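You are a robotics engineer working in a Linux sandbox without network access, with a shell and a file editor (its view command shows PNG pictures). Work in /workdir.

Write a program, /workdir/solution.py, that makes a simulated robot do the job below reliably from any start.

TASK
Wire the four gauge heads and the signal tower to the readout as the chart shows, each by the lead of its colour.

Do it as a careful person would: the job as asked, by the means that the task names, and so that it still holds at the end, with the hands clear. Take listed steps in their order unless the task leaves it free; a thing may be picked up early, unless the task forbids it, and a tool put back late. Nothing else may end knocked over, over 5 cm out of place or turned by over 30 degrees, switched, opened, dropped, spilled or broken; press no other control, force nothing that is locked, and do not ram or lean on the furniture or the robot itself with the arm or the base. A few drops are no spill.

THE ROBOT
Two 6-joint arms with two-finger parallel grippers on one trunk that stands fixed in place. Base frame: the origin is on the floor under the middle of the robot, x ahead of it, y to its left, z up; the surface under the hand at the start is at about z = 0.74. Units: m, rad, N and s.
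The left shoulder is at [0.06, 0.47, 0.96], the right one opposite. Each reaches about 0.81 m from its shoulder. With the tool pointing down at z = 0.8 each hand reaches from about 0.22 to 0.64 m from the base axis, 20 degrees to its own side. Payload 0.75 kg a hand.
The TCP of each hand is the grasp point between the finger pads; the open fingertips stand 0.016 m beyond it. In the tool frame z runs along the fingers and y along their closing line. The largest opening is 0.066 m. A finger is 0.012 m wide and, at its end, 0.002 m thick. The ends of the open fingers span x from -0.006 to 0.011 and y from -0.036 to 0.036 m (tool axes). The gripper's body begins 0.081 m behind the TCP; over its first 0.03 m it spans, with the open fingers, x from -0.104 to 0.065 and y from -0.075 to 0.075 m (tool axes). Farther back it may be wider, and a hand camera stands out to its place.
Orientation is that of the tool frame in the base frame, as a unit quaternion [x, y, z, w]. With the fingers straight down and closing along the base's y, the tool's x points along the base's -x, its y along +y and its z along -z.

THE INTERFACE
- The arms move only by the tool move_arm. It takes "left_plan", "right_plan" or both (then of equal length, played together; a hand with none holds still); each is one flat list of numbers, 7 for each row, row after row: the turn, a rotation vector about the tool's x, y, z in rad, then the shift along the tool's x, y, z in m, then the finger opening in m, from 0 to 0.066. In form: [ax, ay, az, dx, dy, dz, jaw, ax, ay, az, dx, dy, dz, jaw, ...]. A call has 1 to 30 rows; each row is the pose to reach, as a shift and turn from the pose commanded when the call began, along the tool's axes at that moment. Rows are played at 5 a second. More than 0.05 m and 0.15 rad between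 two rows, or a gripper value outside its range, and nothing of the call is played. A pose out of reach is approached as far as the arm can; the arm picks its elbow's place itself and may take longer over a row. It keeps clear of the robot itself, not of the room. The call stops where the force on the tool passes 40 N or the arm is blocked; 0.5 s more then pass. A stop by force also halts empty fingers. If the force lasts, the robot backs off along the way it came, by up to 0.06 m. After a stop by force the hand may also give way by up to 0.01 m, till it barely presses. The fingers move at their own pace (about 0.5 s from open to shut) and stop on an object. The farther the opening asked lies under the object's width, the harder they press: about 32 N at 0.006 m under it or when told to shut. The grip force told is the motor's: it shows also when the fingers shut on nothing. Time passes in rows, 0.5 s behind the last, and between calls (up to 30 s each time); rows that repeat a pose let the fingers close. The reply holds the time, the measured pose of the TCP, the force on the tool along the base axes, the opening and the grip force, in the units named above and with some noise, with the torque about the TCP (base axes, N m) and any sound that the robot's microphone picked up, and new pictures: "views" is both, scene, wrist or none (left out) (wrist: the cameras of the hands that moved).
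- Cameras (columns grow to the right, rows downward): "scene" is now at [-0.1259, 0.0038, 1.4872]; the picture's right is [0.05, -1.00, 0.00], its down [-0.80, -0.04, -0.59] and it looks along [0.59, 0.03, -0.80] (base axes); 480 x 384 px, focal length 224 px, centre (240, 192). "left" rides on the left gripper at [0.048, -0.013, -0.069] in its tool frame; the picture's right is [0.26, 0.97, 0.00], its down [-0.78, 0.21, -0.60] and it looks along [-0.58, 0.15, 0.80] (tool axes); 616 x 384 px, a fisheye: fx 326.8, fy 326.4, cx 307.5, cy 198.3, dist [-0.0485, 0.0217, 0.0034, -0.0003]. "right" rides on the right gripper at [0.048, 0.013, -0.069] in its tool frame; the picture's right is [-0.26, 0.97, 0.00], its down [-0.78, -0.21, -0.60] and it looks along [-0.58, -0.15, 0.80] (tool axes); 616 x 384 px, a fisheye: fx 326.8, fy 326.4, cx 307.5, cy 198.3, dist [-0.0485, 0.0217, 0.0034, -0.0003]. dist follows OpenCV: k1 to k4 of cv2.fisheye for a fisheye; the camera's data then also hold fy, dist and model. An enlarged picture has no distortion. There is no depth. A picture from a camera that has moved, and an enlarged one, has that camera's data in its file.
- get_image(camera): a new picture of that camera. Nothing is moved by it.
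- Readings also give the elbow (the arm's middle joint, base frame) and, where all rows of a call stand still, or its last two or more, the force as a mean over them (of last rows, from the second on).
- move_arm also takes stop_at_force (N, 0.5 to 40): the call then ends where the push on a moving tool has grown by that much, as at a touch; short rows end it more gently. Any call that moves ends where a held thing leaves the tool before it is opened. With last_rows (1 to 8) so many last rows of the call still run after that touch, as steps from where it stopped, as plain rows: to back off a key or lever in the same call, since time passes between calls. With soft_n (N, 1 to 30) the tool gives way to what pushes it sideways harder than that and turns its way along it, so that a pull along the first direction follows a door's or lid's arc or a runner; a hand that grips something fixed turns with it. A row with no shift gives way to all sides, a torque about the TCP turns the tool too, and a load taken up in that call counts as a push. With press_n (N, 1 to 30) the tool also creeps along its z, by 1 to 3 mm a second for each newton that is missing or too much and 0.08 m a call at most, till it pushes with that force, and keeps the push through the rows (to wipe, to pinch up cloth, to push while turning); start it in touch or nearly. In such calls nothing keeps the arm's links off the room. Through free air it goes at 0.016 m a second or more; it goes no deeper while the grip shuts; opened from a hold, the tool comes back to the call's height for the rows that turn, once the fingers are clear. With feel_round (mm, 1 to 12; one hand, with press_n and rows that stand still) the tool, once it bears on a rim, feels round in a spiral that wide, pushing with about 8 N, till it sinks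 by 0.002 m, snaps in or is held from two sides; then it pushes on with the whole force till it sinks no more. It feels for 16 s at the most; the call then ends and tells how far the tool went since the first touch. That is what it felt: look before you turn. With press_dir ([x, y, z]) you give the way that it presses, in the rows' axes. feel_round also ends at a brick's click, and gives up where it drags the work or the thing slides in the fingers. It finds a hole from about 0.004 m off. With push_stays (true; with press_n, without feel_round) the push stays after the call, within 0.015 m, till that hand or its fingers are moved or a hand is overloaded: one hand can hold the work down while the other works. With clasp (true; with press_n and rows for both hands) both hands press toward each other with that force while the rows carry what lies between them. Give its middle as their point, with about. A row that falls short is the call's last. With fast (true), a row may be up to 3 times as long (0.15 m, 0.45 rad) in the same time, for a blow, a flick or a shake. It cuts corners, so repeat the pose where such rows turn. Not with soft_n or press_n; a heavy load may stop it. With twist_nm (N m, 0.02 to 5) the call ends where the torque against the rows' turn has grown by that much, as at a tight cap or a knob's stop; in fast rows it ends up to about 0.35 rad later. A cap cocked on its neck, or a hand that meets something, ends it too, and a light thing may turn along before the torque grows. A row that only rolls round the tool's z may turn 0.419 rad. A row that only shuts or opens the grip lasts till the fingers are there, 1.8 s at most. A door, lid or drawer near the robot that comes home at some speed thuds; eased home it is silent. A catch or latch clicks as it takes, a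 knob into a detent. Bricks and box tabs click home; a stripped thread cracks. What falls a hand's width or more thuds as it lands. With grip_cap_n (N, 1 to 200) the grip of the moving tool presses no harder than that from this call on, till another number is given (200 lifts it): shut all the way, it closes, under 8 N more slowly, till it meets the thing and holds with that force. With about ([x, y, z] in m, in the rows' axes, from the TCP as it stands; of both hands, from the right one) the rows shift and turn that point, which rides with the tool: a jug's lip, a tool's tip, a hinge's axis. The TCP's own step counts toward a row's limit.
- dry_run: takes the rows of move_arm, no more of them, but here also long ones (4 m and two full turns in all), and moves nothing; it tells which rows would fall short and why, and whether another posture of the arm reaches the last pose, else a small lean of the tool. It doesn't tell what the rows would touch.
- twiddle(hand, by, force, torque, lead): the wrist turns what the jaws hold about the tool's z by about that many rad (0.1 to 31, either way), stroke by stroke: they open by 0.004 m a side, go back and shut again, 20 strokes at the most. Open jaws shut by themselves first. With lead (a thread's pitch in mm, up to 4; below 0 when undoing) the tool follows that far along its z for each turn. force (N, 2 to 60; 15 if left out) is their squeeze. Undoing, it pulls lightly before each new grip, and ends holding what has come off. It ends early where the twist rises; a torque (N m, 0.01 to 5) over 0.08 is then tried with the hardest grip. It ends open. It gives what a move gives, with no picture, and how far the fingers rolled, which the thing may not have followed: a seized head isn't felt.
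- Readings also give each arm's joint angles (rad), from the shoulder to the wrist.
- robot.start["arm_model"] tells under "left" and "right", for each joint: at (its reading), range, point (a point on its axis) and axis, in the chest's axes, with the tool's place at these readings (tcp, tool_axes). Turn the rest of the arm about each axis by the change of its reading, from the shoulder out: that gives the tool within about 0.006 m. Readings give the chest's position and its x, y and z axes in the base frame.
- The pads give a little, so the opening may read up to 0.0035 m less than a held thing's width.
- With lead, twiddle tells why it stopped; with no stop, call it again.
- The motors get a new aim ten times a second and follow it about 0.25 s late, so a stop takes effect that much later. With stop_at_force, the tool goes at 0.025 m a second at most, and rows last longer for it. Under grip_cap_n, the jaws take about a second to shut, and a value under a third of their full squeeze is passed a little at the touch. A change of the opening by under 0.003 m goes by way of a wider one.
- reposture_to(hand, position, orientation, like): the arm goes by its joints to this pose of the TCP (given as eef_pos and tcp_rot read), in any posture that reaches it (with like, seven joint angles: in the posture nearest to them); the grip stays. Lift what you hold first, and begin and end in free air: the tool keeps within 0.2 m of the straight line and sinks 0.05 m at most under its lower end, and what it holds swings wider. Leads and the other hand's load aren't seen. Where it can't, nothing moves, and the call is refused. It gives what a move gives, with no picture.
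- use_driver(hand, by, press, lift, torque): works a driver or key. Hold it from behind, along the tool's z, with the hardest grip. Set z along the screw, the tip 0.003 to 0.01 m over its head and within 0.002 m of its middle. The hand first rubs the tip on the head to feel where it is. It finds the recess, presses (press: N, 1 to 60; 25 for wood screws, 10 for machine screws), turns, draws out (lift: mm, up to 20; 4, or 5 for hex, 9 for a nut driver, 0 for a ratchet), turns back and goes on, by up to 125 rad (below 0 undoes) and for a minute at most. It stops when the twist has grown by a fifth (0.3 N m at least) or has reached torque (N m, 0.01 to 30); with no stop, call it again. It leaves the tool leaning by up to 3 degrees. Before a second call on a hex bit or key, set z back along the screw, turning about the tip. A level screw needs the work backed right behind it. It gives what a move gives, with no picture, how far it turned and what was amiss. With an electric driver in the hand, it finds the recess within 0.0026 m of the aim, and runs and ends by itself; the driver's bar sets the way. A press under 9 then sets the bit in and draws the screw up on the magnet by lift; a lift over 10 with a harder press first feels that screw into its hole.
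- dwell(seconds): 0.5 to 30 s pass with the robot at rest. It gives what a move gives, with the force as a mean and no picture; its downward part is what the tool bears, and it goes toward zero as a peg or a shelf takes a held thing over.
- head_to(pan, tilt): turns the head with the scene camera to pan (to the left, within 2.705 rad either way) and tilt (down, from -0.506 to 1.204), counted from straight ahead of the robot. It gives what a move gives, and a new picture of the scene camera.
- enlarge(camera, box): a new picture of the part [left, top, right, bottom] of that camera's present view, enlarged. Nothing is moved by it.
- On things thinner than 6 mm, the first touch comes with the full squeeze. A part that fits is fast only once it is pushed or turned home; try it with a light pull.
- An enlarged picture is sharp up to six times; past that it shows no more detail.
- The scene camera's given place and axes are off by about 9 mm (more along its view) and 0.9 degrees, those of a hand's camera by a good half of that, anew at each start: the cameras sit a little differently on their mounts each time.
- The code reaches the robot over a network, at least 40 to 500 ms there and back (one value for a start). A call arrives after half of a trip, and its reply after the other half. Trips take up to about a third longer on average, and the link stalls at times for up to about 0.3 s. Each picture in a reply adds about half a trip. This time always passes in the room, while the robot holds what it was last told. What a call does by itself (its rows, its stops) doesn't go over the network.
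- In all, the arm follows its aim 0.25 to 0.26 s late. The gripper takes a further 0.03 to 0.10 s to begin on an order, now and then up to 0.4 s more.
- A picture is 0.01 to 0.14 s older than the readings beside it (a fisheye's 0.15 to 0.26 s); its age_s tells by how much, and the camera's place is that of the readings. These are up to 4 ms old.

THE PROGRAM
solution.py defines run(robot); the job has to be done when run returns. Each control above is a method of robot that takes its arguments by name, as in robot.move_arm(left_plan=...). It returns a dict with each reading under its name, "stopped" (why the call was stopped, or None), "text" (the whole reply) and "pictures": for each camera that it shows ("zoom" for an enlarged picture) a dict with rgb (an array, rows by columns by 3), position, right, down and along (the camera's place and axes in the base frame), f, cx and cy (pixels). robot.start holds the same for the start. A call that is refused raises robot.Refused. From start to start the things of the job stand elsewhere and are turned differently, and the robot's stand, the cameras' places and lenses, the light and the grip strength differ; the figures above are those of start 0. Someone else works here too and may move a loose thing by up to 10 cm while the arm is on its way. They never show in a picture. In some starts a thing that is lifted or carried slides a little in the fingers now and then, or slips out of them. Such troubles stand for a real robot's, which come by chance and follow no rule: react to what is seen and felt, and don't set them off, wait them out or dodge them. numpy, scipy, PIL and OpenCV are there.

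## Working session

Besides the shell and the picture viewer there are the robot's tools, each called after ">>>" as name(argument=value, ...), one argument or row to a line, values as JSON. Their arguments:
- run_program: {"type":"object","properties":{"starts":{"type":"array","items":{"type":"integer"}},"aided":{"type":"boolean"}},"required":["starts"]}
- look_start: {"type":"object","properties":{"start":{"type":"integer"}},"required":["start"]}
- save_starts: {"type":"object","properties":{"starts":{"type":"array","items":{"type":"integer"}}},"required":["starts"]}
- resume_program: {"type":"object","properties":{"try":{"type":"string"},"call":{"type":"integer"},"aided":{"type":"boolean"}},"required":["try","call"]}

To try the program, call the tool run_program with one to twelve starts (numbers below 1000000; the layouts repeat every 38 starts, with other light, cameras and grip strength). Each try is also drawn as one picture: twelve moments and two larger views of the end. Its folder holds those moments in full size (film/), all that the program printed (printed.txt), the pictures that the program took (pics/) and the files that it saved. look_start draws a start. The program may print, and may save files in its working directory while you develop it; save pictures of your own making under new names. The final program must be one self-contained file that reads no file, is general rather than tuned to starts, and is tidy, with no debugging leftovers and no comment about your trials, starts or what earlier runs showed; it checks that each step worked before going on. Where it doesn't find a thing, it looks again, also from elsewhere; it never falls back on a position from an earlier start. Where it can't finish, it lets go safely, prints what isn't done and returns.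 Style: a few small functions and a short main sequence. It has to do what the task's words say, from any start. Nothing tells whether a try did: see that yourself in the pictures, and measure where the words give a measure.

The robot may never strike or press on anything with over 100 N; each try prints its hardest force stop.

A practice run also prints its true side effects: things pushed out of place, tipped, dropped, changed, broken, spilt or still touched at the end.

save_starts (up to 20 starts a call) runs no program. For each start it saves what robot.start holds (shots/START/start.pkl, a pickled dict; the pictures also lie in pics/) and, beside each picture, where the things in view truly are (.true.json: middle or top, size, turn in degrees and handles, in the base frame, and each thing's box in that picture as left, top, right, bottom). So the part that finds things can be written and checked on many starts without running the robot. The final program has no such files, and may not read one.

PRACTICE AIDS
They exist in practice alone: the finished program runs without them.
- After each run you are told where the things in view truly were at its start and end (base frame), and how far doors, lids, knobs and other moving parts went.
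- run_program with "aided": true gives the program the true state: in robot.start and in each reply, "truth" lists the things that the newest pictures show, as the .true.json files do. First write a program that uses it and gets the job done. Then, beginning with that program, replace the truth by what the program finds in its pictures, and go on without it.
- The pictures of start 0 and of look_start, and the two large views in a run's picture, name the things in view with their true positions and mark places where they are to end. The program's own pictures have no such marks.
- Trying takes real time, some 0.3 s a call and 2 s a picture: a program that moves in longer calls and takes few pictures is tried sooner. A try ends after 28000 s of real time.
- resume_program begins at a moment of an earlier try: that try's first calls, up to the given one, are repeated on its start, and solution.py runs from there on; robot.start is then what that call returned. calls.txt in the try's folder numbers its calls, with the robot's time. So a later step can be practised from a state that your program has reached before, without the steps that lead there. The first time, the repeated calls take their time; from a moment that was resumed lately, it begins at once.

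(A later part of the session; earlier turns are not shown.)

```bash
cd /workdir && cat build.sh && cat src/a_geometry.py src/b_vision.py src/c_arm.py
```

```text
#!/bin/bash
cd /workdir; if [ "$1" = final ]; then cat src/*.py > solution.py; else cat src/*.py trace.py > solution.py; fi; python3 -m py_compile solution.py; wc -l solution.py
"""Wires the gauge heads and the signal tower to the readout as the chart shows.

Poses are 4x4 matrices in the base frame. A socket's frame lies in its mouth, x pointing
inward. A plug's frame lies in its front face, x along the pin, so the two coincide once the
plug is home. A hand's frame lies between the fingertips, x away from its camera, z up the fingers.
"""
import itertools
import re
from contextlib import suppress
from dataclasses import dataclass
from functools import cache

import cv2
import numpy as np
from scipy.optimize import least_squares, linear_sum_assignment
from scipy.spatial.transform import Rotation

TABLE_Z = 0.74
SOCKET_Z = TABLE_Z + 0.03
PLATFORM_EDGE, PLATFORM_Z = 0.18, 0.835
PIN, BODY, BOOT, CABLE = 0.013, 0.028, 0.010, 0.42
PLUG_RADIUS, PORT_PITCH = 0.00735, 0.046
PORT_RING = ((0.0091, -1),)                # (radius, +1 if lighter inside) on the readout
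HEAD_RING = ((0.0086, 1), (0.0064, -1))    # the same on a gauge head or the tower
HUES = {"red": 0, "yellow": 48, "green": 135, "blue": 218}
COLOURS = (*HUES, "black")


class Setback(Exception):
    """A step did not work; the job goes on from a fresh look."""


# ---------------------------------------------------------------- geometry

def frame(turn=(0, 0, 0), place=(0, 0, 0)):
    result = np.eye(4)
    result[:3, :3] = cv2.Rodrigues(np.asarray(turn, float))[0]
    result[:3, 3] = place
    return result


def pose(x=0.0, y=0.0, z=0.0, yaw=0.0, roll=0.0, tilt=0.0):
    """Angles in degrees; a positive tilt raises the x axis."""
    turn = Rotation.from_euler("ZXY", [yaw, roll, -tilt], degrees=True)
    return frame(turn.as_rotvec(), (x, y, z))


def turn_of(matrix):
    return Rotation.from_matrix(matrix[:3, :3]).as_rotvec()


def yaw_of(matrix):
    return np.degrees(np.arctan2(matrix[1, 0], matrix[0, 0]))


def apply(matrix, points):
    return np.asarray(points) @ matrix[:3, :3].T + matrix[:3, 3]


def distance(a, b):
    return np.linalg.norm(a[:3, 3] - b[:3, 3])


def unit(vectors):
    return vectors / (np.linalg.norm(vectors, axis=-1, keepdims=True) + 1e-12)


def lattice(xs, ys, zs=(0.0,)):
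    return np.array(list(itertools.product(xs, ys, zs)), float)


def circles(*sections):
    """Points on circles about the x axis, each given as (x, radius)."""
    angles = np.linspace(0, 2 * np.pi, 72, endpoint=False)
    return np.vstack([np.stack([np.full(72, x), r * np.cos(angles), r * np.sin(angles)], 1)
                      for x, r in sections])


def levelled(matrix):
    return pose(*matrix[:3, 3], yaw_of(matrix))


def middle_of(plug):
    return apply(plug, (-BODY / 2, 0, 0))


def between(start, end, step):
    """Evenly spaced poses after start, up to end."""
    turn, shift = turn_of(inverse(start) @ end), (inverse(start) @ end)[:3, 3]
    count = int(max(np.linalg.norm(shift) / step, np.linalg.norm(turn) / 0.14)) + 1
    return [start @ frame(turn * k / count, shift * k / count) for k in range(1, count + 1)]


def clearance(points, boxes):
    """The least distance from points to boxes, each (pose, low corner, high corner); below 0 inside."""
    least = np.inf
    for at, low, high in boxes:
        local = apply(inverse(at), points)
        beyond = np.maximum(low - local, local - high)
        gaps = np.linalg.norm(np.maximum(beyond, 0), axis=1) + np.minimum(beyond.max(1), 0)
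        least = min(least, gaps.min())
    return least


inverse = np.linalg.inv


# ---------------------------------------------------------------- pictures

def given_pose(picture):
    result = frame(place=picture["position"])
    axes = np.array([picture["right"], picture["down"], picture["along"]]).T
    result[:3, :3] = Rotation.from_matrix(axes).as_matrix()
    return result


class View:
    """A picture with its lens and the pose of its camera."""

    def __init__(self, picture, camera):
        self.rgb = np.asarray(picture["rgb"], np.float32)
        self.camera = camera
        self.focal = np.array([picture["f"], picture.get("fy", picture["f"])])
        self.centre = np.array([picture["cx"], picture["cy"]]) - 0.5
        self.fisheye = picture["dist"] if picture.get("model") == "fisheye" else None

    def stretch(self, angle):
        return np.polyval([*self.fisheye[::-1], 1], angle ** 2)

    def project(self, points):
        local = apply(inverse(self.camera), points)
        across, depth = local[..., :2], local[..., 2:]
        if self.fisheye is None:
            return self.centre + self.focal * across / np.maximum(depth, 1e-3)
        angle = np.arctan2(np.linalg.norm(across, axis=-1, keepdims=True), depth)
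        return self.centre + self.focal * unit(across) * angle * self.stretch(angle)

    def rays(self, pixels):
        """Unit directions in the camera's frame."""
        flat = (np.asarray(pixels) - self.centre) / self.focal
        radius = np.linalg.norm(flat, axis=-1, keepdims=True)
        angle = np.arctan(radius)
        if self.fisheye is not None:
            for _ in range(8):
                angle = radius / self.stretch(angle)
        return np.concatenate([unit(flat) * np.sin(angle), np.cos(angle)], -1)

    def on_level(self, pixel, z):
        ray = self.camera[:3, :3] @ self.rays(pixel)
        return self.camera[:3, 3] + ray * (z - self.camera[2, 3]) / min(ray[2], -1e-3)

    def plane(self, corner, right, down, size):
        """The picture as it lies on a plane; right and down are the steps of one pixel."""
        columns, rows = np.meshgrid(np.arange(size[0]), np.arange(size[1]))
        points = corner + columns[..., None] * np.array(right) + rows[..., None] * np.array(down)
        return cv2.remap(self.rgb, self.project(points).astype(np.float32), None, cv2.INTER_LINEAR)


def sample(image, pixels):
    return cv2.remap(image, pixels.astype(np.float32), None, cv2.INTER_LINEAR,
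                     borderMode=cv2.BORDER_REPLICATE)


def blur(image, sigma):
    return cv2.GaussianBlur(image.astype(np.float32), (0, 0), sigma)


def ramp(values, zero, one):
    return np.clip((values - zero) / (one - zero), 0, 1).astype(np.float32)


def morph(mask, operation, size):
    kernel = cv2.getStructuringElement(cv2.MORPH_ELLIPSE, (size, size))
    return cv2.morphologyEx(mask.astype(np.uint8), operation, kernel) > 0


def blobs(mask):
    """The label image, and (label, left, top, width, height, area) of each connected part."""
    count, labels, stats, _ = cv2.connectedComponentsWithStats(mask.astype(np.uint8))
    return labels, [(k, *stats[k]) for k in range(1, count)]


def likeness(rgb, colour):
    """From 0 to 1: how much each pixel looks like a lead of that colour."""
    hue, saturation, value = cv2.split(cv2.cvtColor(rgb, cv2.COLOR_RGB2HSV))
    strength = saturation * value / (value + 6)
    if colour == "black":
        return ramp(value / (np.percentile(value[::4, ::4], 93) + 1), 0.62, 0.2) * ramp(strength, 0.5, 0.33)
    off = np.abs((hue - HUES[colour] + 180) % 360 - 180)
    floor = 0.45 if colour == "yellow" else 0.33
    return ramp(strength, floor, floor + 0.28) * ramp(off, 32, 22)


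# ---------------------------------------------------------------- fitting shapes to edges

def outline(view, at, corners, count=72):
    """Points round the silhouette of a convex shape, and their outward normals in the picture."""
    pixels = view.project(apply(at, corners))
    ring = cv2.convexHull(pixels.astype(np.float32), returnPoints=False).ravel()
    ring = np.append(ring, ring[0])
    walked = np.r_[0, np.cumsum(np.linalg.norm(np.diff(pixels[ring], axis=0), axis=1))]
    stops = np.linspace(0, walked[-1], count, endpoint=False)
    points = np.stack([np.interp(stops, walked, corners[ring, k]) for k in range(3)], 1)
    pixels = view.project(apply(at, points))
    normals = unit((np.roll(pixels, -1, 0) - np.roll(pixels, 1, 0))[:, ::-1] * (1, -1))
    return points, normals * np.sign(np.sum(normals * (pixels - pixels.mean(0))))


def search_shape(view, parts, guess, spread, scale):
    """The change of pose, in units of spread, that gives the most contrast across the outlines."""
    rng = np.random.default_rng(0)
    edges = [(*outline(view, guess, corners, 36), blur(field, max(0.6, 0.0005 * scale)))
             for corners, field in parts]
    best = np.zeros((1, 6))
    for width, count in ((1.2, 4000), (0.35, 1500), (0.12, 1000)):
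        tries = best[np.arange(count) % len(best)] + rng.normal(0, width, (count, 6))
        tries[:len(best)] = best
        tries *= spread > 0
        turns = Rotation.from_rotvec(tries[:, :3] * spread[:3]).as_matrix()
        score = -0.003 * np.sum(tries ** 2, 1)
        for points, normals, field in edges:
            moved = points @ turns.transpose(0, 2, 1) + (tries[:, 3:] * spread[3:])[:, None]
            pixels, step = view.project(apply(guess, moved)), normals * max(1.2, 0.001 * scale)
            contrast = sample(field, pixels - step) - sample(field, pixels + step)
            score += np.clip(contrast, -0.1, 0.6).mean(1) / len(edges)
        best = tries[np.argsort(-score)[:20]]
    return best[0]


def nearest_edges(field, pixels, normals, reach):
    """How far along each normal the field falls most steeply, and by how much it falls there."""
    steps = np.linspace(-reach, reach, 41)
    line = pixels[:, None] + normals[:, None] * steps[:, None]
    fall = sample(field, line - normals[:, None]) - sample(field, line + normals[:, None])
    peak = np.argmax(np.sqrt(np.maximum(fall, 0)) * (1 - 0.3 * (steps / reach) ** 2), 1)
    for _ in range(4):
        near = np.clip(peak[:, None] + (-1, 0, 1), 0, 40)
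        peak = np.clip(peak + np.argmax(np.take_along_axis(fall, near, 1), 1) - 1, 0, 40)
    return steps[peak], fall[np.arange(len(peak)), peak] * (peak % 40 > 0)


def fit_shape(view, parts, guess, spread):
    """Fits convex parts, each (corners, field that is high inside it), near a guessed pose.

    spread holds the doubt about the guess: three turns and three shifts in its own axes.
    Returns the pose and the share of the outline that lies on an edge.
    """
    spread = np.array(spread, float)
    scale = view.focal[0] / distance(view.camera, guess)
    tolerance = max(0.5, 0.00022 * scale)

    def placed(change):
        return guess @ frame(*np.split(change * spread, 2))

    change = search_shape(view, parts, guess, spread, scale)
    fields = [blur(field, max(0.5, 0.00008 * scale)) for _, field in parts]
    for reach in (0.0014, 0.001, 0.001, 0.0007, 0.0007, 0.0006, 0.0006):
        normal, pull, found = np.eye(6), -change, []
        for (corners, _), field in zip(parts, fields):
            points, normals = outline(view, placed(change), corners)
            pixels = view.project(apply(placed(change), points))
            miss, fall = nearest_edges(field, pixels, normals, max(2.0, reach * scale))
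            nudged = [view.project(apply(placed(change + d), points)) for d in np.eye(6) * 1e-3]
            slopes = np.sum((np.array(nudged) - pixels) * normals, 2) * 1e3
            weight = np.clip(fall / 0.08 - 0.4, 0, 1) / (1 + (miss / tolerance) ** 2)
            weighted = slopes * weight / tolerance ** 2
            normal, pull = normal + weighted @ slopes.T, pull + weighted @ miss
            found.append((fall > 0.05) & (np.abs(miss) < 1.6 * tolerance))
        change = change + np.linalg.solve(normal, pull)
    return placed(change), np.mean(found)


def fit_ring(view, ring, guess, spread):
    grey = view.rgb.mean(2)
    around = sample(grey, view.project(apply(guess, circles((0, 0.004), (0, 0.008), (0, 0.012))))[None])
    grey = grey / (np.percentile(around, 95) + 5)
    return fit_shape(view, [(circles((0, r)), sign * grey) for r, sign in ring], guess, spread)


def fit_plug(view, colour, guess, spread):
    bevel = 0.0007
    body = circles((0, PLUG_RADIUS - bevel), (-bevel, PLUG_RADIUS),
                   (bevel - BODY, PLUG_RADIUS), (-BODY, PLUG_RADIUS - bevel))
    boot = circles((-BODY, 0.0051), (-BODY - BOOT, 0.0032))
    dark = -0.6 * np.log(view.rgb.max(2) + 12)
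    field = dark if colour == "black" else likeness(view.rgb, colour)
    return fit_shape(view, [(body, field), (boot, dark)], guess, spread)


# ---------------------------------------------------------------- sockets, labels and the chart

@dataclass(eq=False)
class Socket:
    at: np.ndarray
    ring: tuple
    word: np.ndarray
    tower: bool
    colour: str = ""
    done: bool = False


def ring_marks(view):
    """(kind of ring, middle pixel, long diameter) of all that is shaped like a socket's ring."""
    grey = blur(view.rgb.mean(2), 0.5)
    ground = cv2.medianBlur(np.clip(grey, 0, 255).astype(np.uint8), 61) + 2.0
    ratio = cv2.resize(grey / ground, None, fx=2, fy=2, interpolation=cv2.INTER_CUBIC)
    masks = [(HEAD_RING, ratio > level) for level in (1.5, 1.25, 1.8, 1.05, 0.85)]
    masks += [(PORT_RING, ratio < level) for level in (0.7, 0.55, 0.85)]
    marks = []
    for ring, mask in masks:
        contours, links = cv2.findContours(mask.astype(np.uint8), cv2.RETR_CCOMP, cv2.CHAIN_APPROX_NONE)
        for k, contour in enumerate(contours):
            if links[0, k, 3] >= 0 or not 45 < len(contour) < 400:
                continue
            middle, (short, long), angle = cv2.fitEllipse(contour)
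            local = (contour[:, 0] - middle) @ frame((0, 0, np.radians(angle)))[:2, :2]
            if not short > 0.3 * long or np.std(np.linalg.norm(2 * local / (short, long), axis=1)) > 0.05:
                continue
            pixel = np.array(middle) / 2 - 0.25
            if all(np.linalg.norm(pixel - other) > 5 or long / 2 > 1.35 * size for _, other, size in marks):
                marks.append((ring, pixel, long / 2))
    return marks


def word_image(ink, shortest):
    """The letters in a patch of ink, levelled and scaled to one size; None if there are none."""
    ink = np.clip(ink / (np.percentile(ink, 99) + 1e-6), 0, 1).astype(np.float32)
    labels, parts = blobs(ink > 0.5)
    letters = np.isin(labels, [k for k, x, y, w, h, area in parts
                               if h >= shortest and area > 0.2 * w * h and min(x, y) > 0
                               and x + w < ink.shape[1] and y + h < ink.shape[0]])
    rows, columns = np.nonzero(letters)
    if len(rows) < 3 * shortest ** 2:
        return None
    slope = min(np.linspace(-0.3, 0.3, 61),
                key=lambda s: np.ptp(np.percentile(rows - s * columns, (3, 97))))
    top, bottom = np.percentile(rows - slope * columns, (2, 98))
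    left, right = np.percentile(columns, (0.3, 99.7))
    x, y = np.meshgrid(left + (right - left) * np.linspace(-0.03, 1.03, 120),
                       top + (bottom - top) * np.linspace(-0.1, 1.1, 24))
    return blur(sample(ink, np.dstack([x, y + slope * x])), 1.0)


def word_match(a, b):
    scores = []
    for slant in np.linspace(-0.4, 0.4, 9):
        shear = np.array([[1, slant, 3 - 12 * slant], [0, 1, 1]])
        scores.append(cv2.matchTemplate(cv2.warpAffine(a, shear, (126, 26)), b, cv2.TM_CCOEFF_NORMED).max())
    return max(scores)


def read_label(view, at, ring):
    half, step = (0.025 if ring is PORT_RING else 0.05), 0.0004
    grey = view.plane(apply(at, (0, half, 0.036)), -step * at[:3, 1], (0, 0, -step),
                      (int(2 * half / step), 72)).mean(2)
    operation = cv2.MORPH_BLACKHAT if ring is PORT_RING else cv2.MORPH_TOPHAT
    return word_image(cv2.morphologyEx(grey, operation, np.ones((17, 17), np.uint8)), 10)


def has_lamp(view, at):
    """Whether coloured lamps stand on the housing of this socket."""
    points = lattice((0.045,), (-0.008, 0, 0.008), np.linspace(0.06, 0.11, 8))
    rgb = sample(view.rgb, view.project(apply(at, points))[None])
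    return sum(likeness(rgb, colour).mean() for colour in ("red", "green")) > 0.5


def find_sockets(view):
    sockets = []
    for ring, pixel, diameter in ring_marks(view):
        place = view.on_level(pixel, SOCKET_Z)
        size = diameter / view.focal[0] * np.linalg.norm(place - view.camera[:3, 3])
        if not (0.014 < size < 0.025 and 0.3 < place[0] < 0.9 and abs(place[1]) < 0.75):
            continue
        at, found = max((fit_ring(view, ring, pose(*place, yaw), (0, 0, 0.25, 0.001, 0.001, 0))
                         for yaw in (-20, 20)), key=lambda fit: fit[1])
        word = read_label(view, at, ring) if found > 0.55 and abs(yaw_of(at)) < 65 else None
        if word is not None and all(distance(at, other.at) > 0.02 for other in sockets):
            sockets.append(Socket(at, ring, word, has_lamp(view, at)))
    return sockets


def chart_word(grey, end, length, span):
    """The word beside one end of a drawn lead; span is how far it may reach, in lead lengths."""
    x, y = np.meshgrid(np.arange(*sorted((0, span)), 0.004), np.arange(-0.16, 0.12, 0.004))
    patch = blur(sample(grey, end + x[..., None] * length + y[..., None] * (0, length[0])), 1.2)
    ink = cv2.morphologyEx(patch, cv2.MORPH_BLACKHAT, np.ones((21, 21), np.uint8))
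    for line in ((1, 41), (41, 1)):
        ink -= cv2.morphologyEx(ink, cv2.MORPH_OPEN, np.ones(line, np.uint8))
    return word_image(cv2.morphologyEx(ink, cv2.MORPH_OPEN, np.ones((3, 3), np.uint8)), 12)


def read_chart(view, readout):
    """For each colour whose row shows: the words at the two ends of its drawn lead."""
    step = 0.0008
    rgb = view.plane(apply(readout, (0.2, 0.4, 0.36)), -step * readout[:3, 1], (0, 0, -step), (1000, 500))
    grey, rows = rgb.mean(2), {}
    for colour in COLOURS:
        mask = morph(likeness(rgb, colour) > 0.5, cv2.MORPH_OPEN, 3)
        labels, parts = blobs(mask)
        for k, _, _, width, height, area in parts:
            if not (100 < width < 280 and height < 0.45 * width and area < 0.08 * width ** 2):
                continue
            knobs, ends = blobs(morph(labels == k, cv2.MORPH_OPEN, 11))
            ends = sorted(tuple(np.argwhere(knobs == end[0]).mean(0)[::-1]) for end in ends)
            if len(ends) != 2 or ends[1][0] - ends[0][0] < 0.7 * width:
                continue
            middle, length = np.mean(ends, 0), 1.15 * np.subtract(ends[1], ends[0])
            words = (chart_word(grey, middle - length / 2, length, -0.85),
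                     chart_word(grey, middle + length / 2, length, 0.47))
            if all(word is not None for word in words):
                rows[colour] = words
    return rows


# ---------------------------------------------------------------- leads on the bench

class TopView:
    """Where each colour of lead shows on the bench, from above, at a pixel a millimetre."""

    CORNER = np.array([0.1, -0.7, TABLE_Z + PLUG_RADIUS])

    def __init__(self, view, boxes):
        rgb = view.plane(self.CORNER, (0.001, 0, 0), (0, 0.001, 0), (700, 1400))
        hidden = np.zeros(rgb.shape[:2], np.uint8)
        eye = view.camera[:3, 3]
        for at, low, high in boxes:
            rays = apply(at, lattice(*zip(low, high))) - eye
            shadow = eye + rays * (self.CORNER[2] - eye[2]) / np.minimum(rays[:, 2:], -0.01)
            cv2.fillConvexPoly(hidden, cv2.convexHull(self.pixels(shadow).astype(np.int32)), 1)
        middle = rgb[350:1050:4, 120:380:4].reshape(-1, 3)
        wood = np.median(middle[middle[:, 0] >= 0.6 * np.percentile(middle[:, 0], 97)], 0) + 1
        red, green, blue = cv2.split((blur(rgb, 0.8) + 2) / wood)
        self.bare = ramp(np.abs(np.log(blue / red)), 0.2, 0.1) * ramp(green, 0.2, 0.3)
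        labels, parts = blobs(morph(morph(self.bare > 0.5, cv2.MORPH_OPEN, 5), cv2.MORPH_CLOSE, 9))
        self.inland = morph(np.isin(labels, [part[0] for part in parts if part[5] > 9000]), cv2.MORPH_CLOSE, 31)
        self.maps = {colour: likeness(rgb, colour) for colour in HUES}
        grey = (1 - self.bare) * (1 - np.max(list(self.maps.values()), 0)) * (hidden == 0)
        self.maps["black"], self.metal = grey * ramp(green, 0.65, 0.5), grey * ramp(green, 0.45, 0.6)
        self.clutter = np.max(list(self.maps.values()), 0)

    def pixels(self, points):
        return (points[..., :2] - self.CORNER[:2]) * 1000

    def mean(self, image, at, points):
        return float(sample(image, self.pixels(apply(at, points))[None]).mean())

    def plug_scores(self, colour, middles, yaw):
        own, turn = self.maps[colour], pose(yaw=yaw)[:2, :2]
        pattern = ((own, 1.0, range(-12, 13, 4), (-6, -3, 3, 6)),
                   (own, -0.5, range(-12, 13, 6), (-11, 11)),
                   (own, -0.3, (-21, -18, 18, 21), (-8, 8)),
                   (own, -0.4, (19, 22, 25), (-1, 1)),
                   (self.bare, 0.5, range(-24, 25, 12), (-13, 13)),
                   (self.metal, 0.3, (17, 20, 23), (-1, 1)),
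                   (self.maps["black"], 0.3, (-22, -20, -18), (-2, 0, 2)),
                   (own, 0.2, (-34, -31, -28), (0,)))
        return sum(weight * sample(image, middles[:, None] + lattice(xs, ys)[:, :2] @ turn.T).mean(1)
                   for image, weight, xs, ys in pattern)

    def plugs(self, colour):
        """Poses of the plugs of one colour, the clearest first."""
        thick = morph(morph(self.maps[colour] > 0.4, cv2.MORPH_CLOSE, 7), cv2.MORPH_OPEN, 7)
        middles = np.argwhere(thick & (self.inland | (colour != "black")))[:30000, ::-1]
        if not len(middles):
            return []
        yaws = np.arange(-180, 180, 5)
        scores = np.array([self.plug_scores(colour, middles, yaw) for yaw in yaws])
        found = []
        while scores.max() > 1.6:
            turn, k = np.unravel_index(scores.argmax(), scores.shape)
            found.append(pose(*(self.CORNER + (*middles[k] / 1000, 0)), yaws[turn]) @ pose(BODY / 2))
            scores[:, np.linalg.norm(middles - middles[k], axis=1) < 14] = 0
        return found


@dataclass(eq=False)
class Plug:
    at: np.ndarray
    colour: str
    top: TopView


# ---------------------------------------------------------------- an arm

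FINGERTIP = frame((0, np.pi, 0), (0.0075, 0, 0.0165))      # the hand's frame in the tool's
STICTION = np.array([3.5, 12, 7, 4, 4, 2]) * 1e-3           # rad that a joint trails its aim
WIDE, AJAR, SHUT = 0.066, 0.029, 0.0


@cache
def hand_points(opening):
    """Points on the fingers, the gripper's body, its cameras and the wrist."""
    parts = [lattice((-0.012, 0.025), np.linspace(-0.075, 0.075, 11), (0.09, 0.118)),
             lattice((0.045, 0.065, 0.085, 0.105), (-0.025, 0, 0.025), (0.115, 0.155)),
             lattice((-0.058, -0.041), (-0.027, 0, 0.027), (0.08, 0.105)),
             lattice((-0.035, 0.035), (-0.035, 0.035), (0.16, 0.2, 0.25))]
    for height in (0, 0.008, 0.016, 0.025, 0.035, 0.045, 0.055, 0.065, 0.078):
        grown = min(height, 0.065)
        side = opening / 2 + 0.002 + 0.28 * grown
        parts.append(lattice(np.linspace(-0.31 * grown, 0.009 + 0.41 * grown, 4), (-side, side), (height,)))
    return np.vstack(parts)


class Arm:
    """An arm with soft joints whose readings are off by errors that calibration finds."""

    def __init__(self, robot, side):
        model, chest = robot.start["arm_model"][side], np.array(robot.start["chest position"])
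        axes, points, self.rest, self.limits = (np.delete(model[key], 2, 0)
                                                for key in ("axis", "point", "at", "range"))
        self.axes, self.points = unit(axes), points + chest
        self.tool_at_rest = frame(turn_of(np.transpose(model["tool_axes"])), model["tcp"] + chest)
        self.robot, self.side, self.sign = robot, side, 1 if side == "left" else -1
        self.take(robot.start)
        self.aim, self.jaw = self.tool, WIDE
        self.mount = inverse(self.tool @ FINGERTIP) @ given_pose(robot.start["pictures"][side])
        self.errors = np.zeros(12)                           # joint offsets, base shift, camera turn
        self.lags = np.array([-STICTION, STICTION])          # when turning back, and forth

    def chain(self, angles):
        """The tool's pose at these angles, and its Jacobian."""
        link, axes, points = np.eye(4), [], []
        for axis, point, angle in zip(self.axes, self.points, angles - self.rest):
            axes.append(link[:3, :3] @ axis)
            points.append(apply(link, point))
            joint = frame(axis * angle)
            joint[:3, 3] = point - joint[:3, :3] @ point
            link = link @ joint
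        tool = link @ self.tool_at_rest
        return tool, np.hstack([axes, np.cross(axes, tool[:3, 3] - points)]).T

    def unchain(self, goal, angles):
        for _ in range(25):
            tool, jacobian = self.chain(angles)
            miss = np.r_[turn_of(goal[:3, :3] @ tool[:3, :3].T), goal[:3, 3] - tool[:3, 3]]
            if np.abs(miss).max() < 1e-5:
                break
            step = np.linalg.solve(jacobian.T @ jacobian + 1e-5 * np.eye(6), jacobian.T @ miss)
            angles = angles + step * min(1, 0.5 / np.abs(step).max())
        return angles

    def hand_at(self, angles):
        return frame(place=self.errors[6:9]) @ self.chain(angles + self.errors[:6])[0] @ FINGERTIP

    def camera_at(self, angles):
        return self.hand_at(angles) @ frame(self.errors[9:]) @ self.mount

    def angles_for(self, hand, near):
        tool = frame(place=-self.errors[6:9]) @ hand @ inverse(FINGERTIP)
        return self.unchain(tool, near + self.errors[:6]) - self.errors[:6]

    def posture(self, hand):
        """Joint angles well within the arm's range that put the hand there, or None."""
        wrist = apply(hand, (0.0075, 0, 0.216)) - self.points[1]
        if not 0.12 < np.linalg.norm(wrist) < 0.61:
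            return None
        heading = np.arctan2(wrist[1], wrist[0]) * self.axes[0, 2]
        angles = np.array([heading, 0.4, 1.2, 0, 1.3, 0])
        tool, jacobian = self.chain(angles)
        angles[5] = turn_of(hand @ inverse(tool @ FINGERTIP)) @ jacobian[:3, 5]
        angles = (self.angles_for(hand, angles) + np.pi) % (2 * np.pi) - np.pi
        within = np.all((angles > self.limits[:, 0] + 0.08) & (angles < self.limits[:, 1] - 0.08))
        easy = angles[2] > 0.25 and abs(angles[3]) < 2 and angles[4] > 0.2
        return angles if within and easy and distance(self.hand_at(angles), hand) < 0.001 else None

    @property
    def hand(self):
        return self.hand_at(self.angles)

    @property
    def holding(self):
        return self.jaw == SHUT and self.opening > 0.002

    def take(self, reply):
        self.tool = frame(Rotation.from_quat(reply[self.side + "_tcp_rot"]).as_rotvec(),
                          reply[self.side + "_eef_pos"])
        self.angles = self.unchain(self.tool, np.delete(reply[self.side + "_joint angles"], 2))
        self.opening, self.force = reply[self.side + "_opening"], np.array(reply[self.side + "_force"])
        self.clicked = bool(re.search(r"heard:.*(snap|click)", reply.get("text", "")))

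    def play(self, rows):
        plan = [float(value) for row in rows for value in (*turn_of(row), *row[:3, 3], self.jaw)]
        reply = self.robot.move_arm(**{self.side + "_plan": plan})
        self.take(reply)
        self.aim = frame(turn_of(self.aim @ rows[-1]), apply(self.aim, rows[-1][:3, 3]))
        if reply["stopped"] or "commanded pose is now" in reply["text"]:
            self.aim = self.tool
            raise Setback(f"the {self.side} arm fell short ({reply['stopped']})")

    def send(self, postures):
        """Aims the joints at each posture in turn."""
        aims = [self.aim]
        for angles in postures:
            aims += between(aims[-1], self.chain(angles)[0], 0.048)
        aims = aims[1:] + aims[-1:]
        for first in range(0, len(aims), 30):
            self.play(inverse(self.aim) @ aims[first:first + 30])

    def follow(self, path, learn=True):
        """Moves the hand along poses, leading each joint by as much as it is found to trail."""
        postures = [self.angles]
        for hand in path:
            postures.append(self.angles_for(hand, postures[-1]))
        forth = np.clip((postures[-1] - postures[-2]) / 0.003 + 0.5, 0, 1)
        self.send(np.array(postures[1:]) + self.lags[0] * (1 - forth) + self.lags[1] * forth)
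        if learn:
            gain = np.array([0.5, 0.8, 0.6, 0.3, 0.3, 0.3]) * np.where([forth < 0.25, forth > 0.75], 1, 0.3)
            self.lags = np.sort(np.clip(self.lags + gain * (postures[-1] - self.angles), -0.04, 0.04), 0)

    def go(self, hand, tries=1, learn=True):
        for _ in range(tries):
            self.follow(between(self.hand, hand, 0.02), learn)
            if distance(self.hand, hand) < 0.0014:
                break

    def grip(self, opening):
        self.jaw = opening
        self.play([np.eye(4)] * 3)

    def look(self):
        return View(self.robot.get_image(camera=self.side)["pictures"][self.side], self.camera_at(self.angles))

    def look_at(self, point, width):
        """An enlarged picture, that many metres wide, round a point."""
        view = View(self.robot.start["pictures"][self.side], self.camera_at(self.angles))
        half = min(view.focal[0] * width / 2 / np.linalg.norm(point - view.camera[:3, 3]), 150)
        middle = np.clip(view.project(point), half, np.array(view.rgb.shape[1::-1]) - half)
        reply = self.robot.enlarge(camera=self.side, box=np.r_[middle - half, middle + half].round().tolist())
        return View(reply["pictures"]["zoom"], view.camera)
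```

```bash
cd /workdir && cat src/d_calibration.py src/e_bench.py
```

```text
# ---------------------------------------------------------------- calibration

ARM_DOUBT = np.r_[np.radians([1, 1, 1, 3, 3, 3]), [0.005] * 3, np.radians([0.5] * 3)]
HEAD_DOUBT = np.r_[np.radians([0.8] * 3), 0.007, 0.007, 0.018]
VIEWPOINTS = ((-0.18, 0.06, 0.19, -10, -10, 38), (-0.12, 0.0, 0.11, 0, -20, 30),
              (-0.13, 0.03, 0.12, 40, -10, 25), (-0.10, 0.05, 0.17, 65, 0, 12),
              (-0.12, 0.15, 0.08, 0, 10, 20), (-0.12, 0.24, 0.12, 10, -15, 15),
              (-0.12, 0.12, 0.12, -45, 0, 30), (-0.10, 0.13, 0.17, -75, 0, 20),
              (-0.19, 0.05, 0.06, -30, 0, 18))


def centre_mount(arm, views):
    """Shifts the hand camera's place so that the open fingertips lie where it sees them."""
    grey = np.max([blur(view.rgb.mean(2), 0.7) for view in views], 0)
    labels, parts = blobs(grey < 0.6 * np.median(grey[:80]))
    fingers = np.isin(labels, [k for k, _, top, _, height, _ in parts if top + height == len(grey)])
    rays = views[0].rays(np.argwhere(fingers)[:, ::-1]) @ arm.mount[:3, :3].T
    rays, eye = rays / -rays[:, 2:], arm.mount[:3, 3]
    x, y, _ = (eye + rays * eye[2]).T
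    tips = [rays[np.argmin(np.where(side * y > 0, x + 0.5 * side * y, 1))] for side in (1, -1)]
    seen_from = -np.mean(tips, 0) * arm.opening / (tips[0][1] - tips[1][1])
    if np.linalg.norm(seen_from - eye) < 0.025:
        arm.mount[:3, 3] = seen_from


def match_rings(view, marks, sockets, doubt):
    """(ray in the camera, socket) for the marks that one small turn of the camera explains."""
    seen = view.rays([pixel for _, pixel, _ in marks])
    places = apply(inverse(view.camera), [socket.at[:3, 3] for socket in sockets])
    expected, sizes = unit(places), 0.018 * view.focal[0] / np.linalg.norm(places, axis=1)
    pairs = np.array([(m, s) for m, (ring, _, size) in enumerate(marks) for s, socket in enumerate(sockets)
                      if ring is socket.ring and 0.7 < size / sizes[s] < 1.4
                      and np.linalg.norm(seen[m] - expected[s]) < 3 * doubt])
    best, most = [], 1.0
    for two in itertools.combinations(pairs, 2):
        m, s = np.transpose(two)
        if m[0] != m[1] and s[0] != s[1]:
            turn = Rotation.align_vectors(expected[s], seen[m])[0]
            miss = np.linalg.norm(turn.apply(seen[pairs[:, 0]]) - expected[pairs[:, 1]], axis=1) / 0.03
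            score = np.maximum(1 - miss ** 2, 0).sum() - 0.2 * (turn.magnitude() / doubt) ** 2
            if score > most:
                best, most = pairs[miss < 1], score
    return [(seen[m], sockets[s]) for m, s in best]


def adjust(bench, sightings):
    """Fits the errors of the arms and of the scene camera to (arm, angles, matched rings)."""
    rays = apply(inverse(bench.camera), [socket.at[:3, 3] for socket in bench.sockets])
    doubts = np.r_[HEAD_DOUBT, ARM_DOUBT, ARM_DOUBT]

    def misses(scaled):
        bench.camera_error, bench.arms[0].errors, bench.arms[1].errors = np.split(scaled * doubts, (6, 18))
        camera = bench.camera
        for socket, ray in zip(bench.sockets, rays @ camera[:3, :3].T):
            socket.at[:3, 3] = camera[:3, 3] + ray * (SOCKET_Z - camera[2, 3]) / ray[2]
        found = [(distance(a.at, b.at) - PORT_PITCH) / 0.0003 for a, b in zip(bench.ports, bench.ports[1:])]
        for arm, angles, matches in sightings:
            into_camera = inverse(arm.camera_at(angles))
            for ray, socket in matches:
                found.extend((unit(apply(into_camera, socket.at[:3, 3])) - ray) / 0.005)
        return np.r_[scaled, np.arcsinh(found)]

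    start = np.r_[bench.camera_error, bench.arms[0].errors, bench.arms[1].errors] / doubts
    misses(start + least_squares(lambda step: misses(start + step), 0 * start, method="lm", ftol=1e-3).x)


def calibrate(bench):
    """Each hand looks at the sockets from several sides, which shows how its readings are off."""
    sightings = []
    adjust(bench, sightings)
    bench.align_ports(bench.ports)
    for arm, port in zip(bench.arms, (bench.ports[0], bench.ports[-1])):
        mirror = (1, arm.sign, 1, arm.sign, arm.sign, 1)
        hands = [port.at @ pose(*np.multiply(viewpoint, mirror)) for viewpoint in VIEWPOINTS]
        shots = [(angles, view := arm.look(), ring_marks(view)) for angles in bench.tour(arm, hands)]
        centre_mount(arm, [view for _, view, _ in shots])
        known = 0
        for angles, view, marks in sorted(shots, key=lambda shot: -len(shot[2])):
            view.camera = arm.camera_at(angles)
            matches = match_rings(view, marks, bench.sockets, 0.03 if known else 0.09) if marks else []
            if len(matches) >= (2 if known else 5):
                known += 1
                sightings.append((arm, angles, matches))
                adjust(bench, sightings)
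        if known < 3:
            raise Setback(f"the {arm.side} hand saw too few sockets")


# ---------------------------------------------------------------- the bench

PLATFORM = (np.eye(4), (-0.3, -0.8, 0.6), (PLATFORM_EDGE, 0.8, PLATFORM_Z))
READOUT_SHAPE = ((0, -0.125, -0.03), (0.12, 0.125, 0.09))
HEAD_SHAPE = (((0, -0.045, -0.03), (0.09, 0.045, 0.04)), ((0.02, -0.04, 0), (0.07, 0.04, 0.065)),
              ((0.02, -0.024, 0), (0.085, 0.024, 0.12)))
TOWER_SHAPE = (((0, -0.03, -0.03), (0.09, 0.03, 0.04)), ((0.025, -0.02, 0), (0.065, 0.02, 0.118)))
PLUG_SHAPE = ((-0.05, -0.008, -0.008), (0, 0.008, 0.008))


def shape_of(head):
    return TOWER_SHAPE if head.tower else HEAD_SHAPE


class Bench:
    """The arms, the sockets and what the scene camera last saw."""

    def __init__(self, robot):
        self.robot = robot
        self.arms = [Arm(robot, "left"), Arm(robot, "right")]
        self.overview = robot.head_to(pan=0, tilt=0.9)["pictures"]["scene"]
        self.camera_error = np.zeros(6)
        self.ports, self.heads, self.plugs = [], [], []
        self.readout = self.top = None

    @property
    def camera(self):
        return given_pose(self.overview) @ frame(*np.split(self.camera_error, 2))

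    @property
    def sockets(self):
        return self.ports + self.heads

    def empty(self, colour):
        return [socket for socket in self.sockets if socket.colour == colour and not socket.done]

    def loose(self, colour):
        return [plug for plug in self.plugs if plug.colour == colour]

    def devices(self):
        boxes = [(self.readout, *READOUT_SHAPE)] if self.ports else []
        return boxes + [(head.at, *box) for head in self.heads for box in shape_of(head)]

    def obstacles(self):
        return [PLATFORM, *self.devices(), *((s.at, *PLUG_SHAPE) for s in self.sockets if s.done)]

    def photograph(self, far_point):
        """A sharp picture of the bench up to a point, put together from enlargements."""
        self.overview = self.robot.get_image(camera="scene")["pictures"]["scene"]
        whole, tile = View(self.overview, self.camera), np.array([80, 64])
        corners = whole.project([(0.2, 0.5, TABLE_Z), (0.2, -0.5, TABLE_Z), far_point])
        counts = np.ceil(np.ptp(corners, axis=0) / tile).astype(int)
        first = np.array([corners[:2, 0].mean(), corners[:2, 1].mean()]) - counts * tile * (0.5, 1)
        first = np.clip(first.astype(int), 0, whole.rgb.shape[1::-1] - counts * tile)
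        pictures, tiles = [], []
        for left, top in first + lattice(*map(range, counts))[:, :2].astype(int) * tile:
            box = np.r_[left, top, (left, top) + tile]
            pictures.append(self.robot.enlarge(camera="scene", box=box.tolist())["pictures"]["zoom"])
            rgb = pictures[-1]["rgb"].astype(np.float32)
            small = cv2.resize(rgb, tile, interpolation=cv2.INTER_AREA).sum(2) + 1
            gains = whole.rgb[box[1]:box[3], box[0]:box[2]].sum(2) / small
            tiles.append(rgb * np.median(gains[small >= small.mean()]))
        rgb = np.hstack([np.vstack(column) for column in np.split(np.array(tiles), counts[0])])
        return View({**pictures[0], "rgb": rgb}, self.camera)

    def travel(self, arm, goal, lowest=0.9, load=np.zeros((0, 3))):
        """Takes the hand to a pose by the shortest way that keeps clear of things."""
        start, last = arm.hand, arm.posture(goal)
        if last is None:
            raise Setback(f"out of the {arm.side} arm's reach")
        points, boxes = np.vstack([hand_points(max(arm.opening, arm.jaw)), load]), self.obstacles()
        turns = [arm.hand_at(angles) for angles in np.linspace(arm.angles, last, 9)]
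        turning = 8 * max(np.linalg.norm(turn_of(inverse(a) @ b)) for a, b in zip(turns, turns[1:]))
        step = 0.03 if len(load) else 0.044

        def way(height, back):
            up, over = (frame(place=(0, 0, max(0, height - end[2, 3]))) @ end for end in (start, goal))
            leave, arrive = up[:3, 3] - (back, 0, 0), over[:3, 3] - back * levelled(goal)[:3, 0]
            count = int(max(np.linalg.norm(arrive - leave) / step, turning / 0.125)) + 2
            across = [frame(turn_of(arm.hand_at(angles)), place) for angles, place
                      in zip(np.linspace(arm.angles, last, count), np.linspace(leave, arrive, count))]
            stops = [start, up, *across, over, goal]
            return [hand for a, b in zip(stops, stops[1:]) if np.abs(a - b).max() > 1e-3
                    for hand in between(a, b, step)] or [goal]

        def cost(path):
            crowding = sum(max(0, 1 - clearance(apply(hand, points), boxes) / 0.015) ** 3 for hand in path)
            return crowding + sum(distance(a, b) for a, b in zip([start] + path, path))

        arm.follow(min((way(lowest + rise, back) for rise in (0, 0.03, 0.06, 0.1, 0.14)
                        for back in (0, 0.04, 0.09)), key=cost))
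        if distance(arm.hand, goal) > 0.025:
            raise Setback(f"the {arm.side} hand did not arrive")

    def park(self, arm):
        self.travel(arm, pose(0.28, 0.5 * arm.sign, 1.03), 0.93)

    def tour(self, arm, hands, until=bool):
        """Halts at each of those poses that the hand can safely take, then parks it."""
        arm.jaw = WIDE
        for hand in hands:
            free = clearance(apply(hand, hand_points(WIDE)), self.obstacles()) > 0.025
            if not until() and free and arm.posture(hand) is not None:
                self.travel(arm, hand, 0.88)
                yield arm.angles
        self.park(arm)

    def align_ports(self, seen):
        """Places the readout and all its sockets by those that were seen."""
        left, right = seen[0].at[:3, 3], seen[-1].at[:3, 3]
        yaw = np.degrees(np.arctan2(right[0] - left[0], left[1] - right[1])) if seen[1:] else yaw_of(seen[0].at)
        sides = {port: PORT_PITCH * ((len(self.ports) - 1) / 2 - k) for k, port in enumerate(self.ports)}
        self.readout = pose(*(left + right) / 2, yaw) @ pose(y=-(sides[seen[0]] + sides[seen[-1]]) / 2)
        for port, side in sides.items():
            port.at = self.readout @ pose(y=side)

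    def survey(self):
        """Looks where the sockets and the loose plugs are now, and which sockets are empty."""
        view = self.photograph((max(s.at[0, 3] for s in self.sockets) + 0.03, 0, SOCKET_Z + 0.04))
        found, seen = find_sockets(view), []
        scores = np.array([[word_match(new.word, old.word) - distance(new.at, old.at) - (new.ring is not old.ring)
                            for old in self.sockets] for new in found]).reshape(-1, len(self.sockets))
        for new, old in zip(*linear_sum_assignment(scores, maximize=True)):
            socket = self.sockets[old]
            if scores[new, old] > (0.25 if distance(found[new].at, socket.at) < 0.02 else 0.72):
                socket.at, socket.done = found[new].at, False
                seen.append(socket)
        if set(seen) & set(self.ports):
            self.align_ports([port for port in self.ports if port in seen])
        self.plugs = []
        self.top = self.note_plugs(view)

    def note_plugs(self, view):
        top = TopView(view, [PLATFORM, *self.devices()])
        for colour in filter(self.empty, COLOURS):
            known = [(s.at, 0.026) for s in self.sockets if s.done and s.colour == colour]
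            known += [(plug.at, 0.014) for plug in self.loose(colour)]
            taken = [(view.on_level(view.project(middle_of(at)), TopView.CORNER[2]), reach) for at, reach in known]
            fresh = [at for at in top.plugs(colour)
                     if all(np.linalg.norm(middle_of(at) - place) > reach for place, reach in taken)]
            for at in fresh[:2 - len(taken)]:
                at = fit_plug(view, colour, at, (0, 0, 0.06, 0.0015, 0.0015, 0))[0]
                self.plugs.append(Plug(at, colour, top))
        return top


def assign_colours(bench, chart):
    for end, sockets in enumerate((bench.heads, bench.ports)):
        scores = [[word_match(chart[colour][end], socket.word) if colour in chart else 0.6
                   for colour in COLOURS] for socket in sockets]
        for k, colour in zip(*linear_sum_assignment(scores, maximize=True)):
            sockets[k].colour = COLOURS[colour]


def search_heads(bench):
    """Looks behind the heads, from both sides, for sockets that they hide."""
    for arm in bench.arms[::-1]:
        hands = [pose(*apply(head.at, (0.12, 0, 0)), yaw) @ pose(-0.11, 0, 0.155, tilt=22)
                 for head in sorted(bench.heads, key=lambda head: -arm.sign * head.at[1, 3])
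                 for yaw in (-50 * arm.sign, -25 * arm.sign, 40 * arm.sign)]
        if len(bench.heads) < len(COLOURS):
            for _ in bench.tour(arm, hands, until=lambda: len(bench.heads) == len(COLOURS)):
                view = arm.look_at(apply(arm.hand, (0.045, 0, -0.185)), 0.24)
                fresh = [socket for socket in find_sockets(view) if socket.ring is HEAD_RING
                         and clearance(apply(socket.at, [(0.045, 0, 0)]), bench.devices()) > 0.02]
                bench.heads += fresh[:1]


def search_chart(bench, chart):
    """Reads further rows of the chart with the hand cameras."""
    for arm in bench.arms:
        hands = [bench.readout @ pose(-0.03, side * arm.sign, 0.27, -100 * side * arm.sign, 0, 55)
                 for side in (0.05, 0.15)]
        if len(chart) < len(COLOURS) - 1:
            for _ in bench.tour(arm, hands):
                view = arm.look_at(apply(bench.readout, (0.2, 0, 0.16)), 0.4)
                chart = read_chart(view, bench.readout) | chart
    return chart


def search_plugs(bench, colour):
    """Looks along the bench with the hand cameras, beginning where most of that lead shows."""
    def complete():
        return len(bench.loose(colour)) >= len(bench.empty(colour))

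    shown = (bench.top.maps[colour] * bench.top.inland)[:, :350].sum(1) + 1e-6
    near = TopView.CORNER[1] + np.average(np.arange(len(shown)), weights=shown) / 1000
    for arm in sorted(bench.arms, key=lambda arm: -arm.sign * near):
        hands = [pose(0.29, y * arm.sign, 0.9, -90 * arm.sign)
                 for y in sorted((0.08, 0.2, 0.32, 0.44, 0.56), key=lambda y: abs(y - 0.05 - arm.sign * near))]
        if not complete():
            for _ in bench.tour(arm, hands, until=complete):
                bench.note_plugs(arm.look())


def read_station(bench):
    """Finds the sockets, and from the chart which colour of lead each is to get."""
    view = bench.photograph((0.85, 0, 1.05))
    sockets = sorted(find_sockets(view), key=lambda socket: -socket.at[1, 3])
    ports, heads = ([s for s in sockets if s.ring is ring] for ring in (PORT_RING, HEAD_RING))
    ports = [a for a in ports if any(abs(distance(a.at, b.at) - PORT_PITCH) < 0.006 for b in ports)]
    if len(ports) != len(COLOURS) or not heads:
        raise Setback("the readout's sockets are not all in view")
    bench.ports, bench.heads = ports, heads
    calibrate(bench)
    bench.align_ports(ports)
    view.camera = bench.camera
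    chart = search_chart(bench, read_chart(view, bench.readout))
    if len(chart) < len(COLOURS) - 1:
        raise Setback("the chart could not be read")
    search_heads(bench)
    assign_colours(bench, chart)
    bench.heads = [head for head in bench.heads if head.colour]
```

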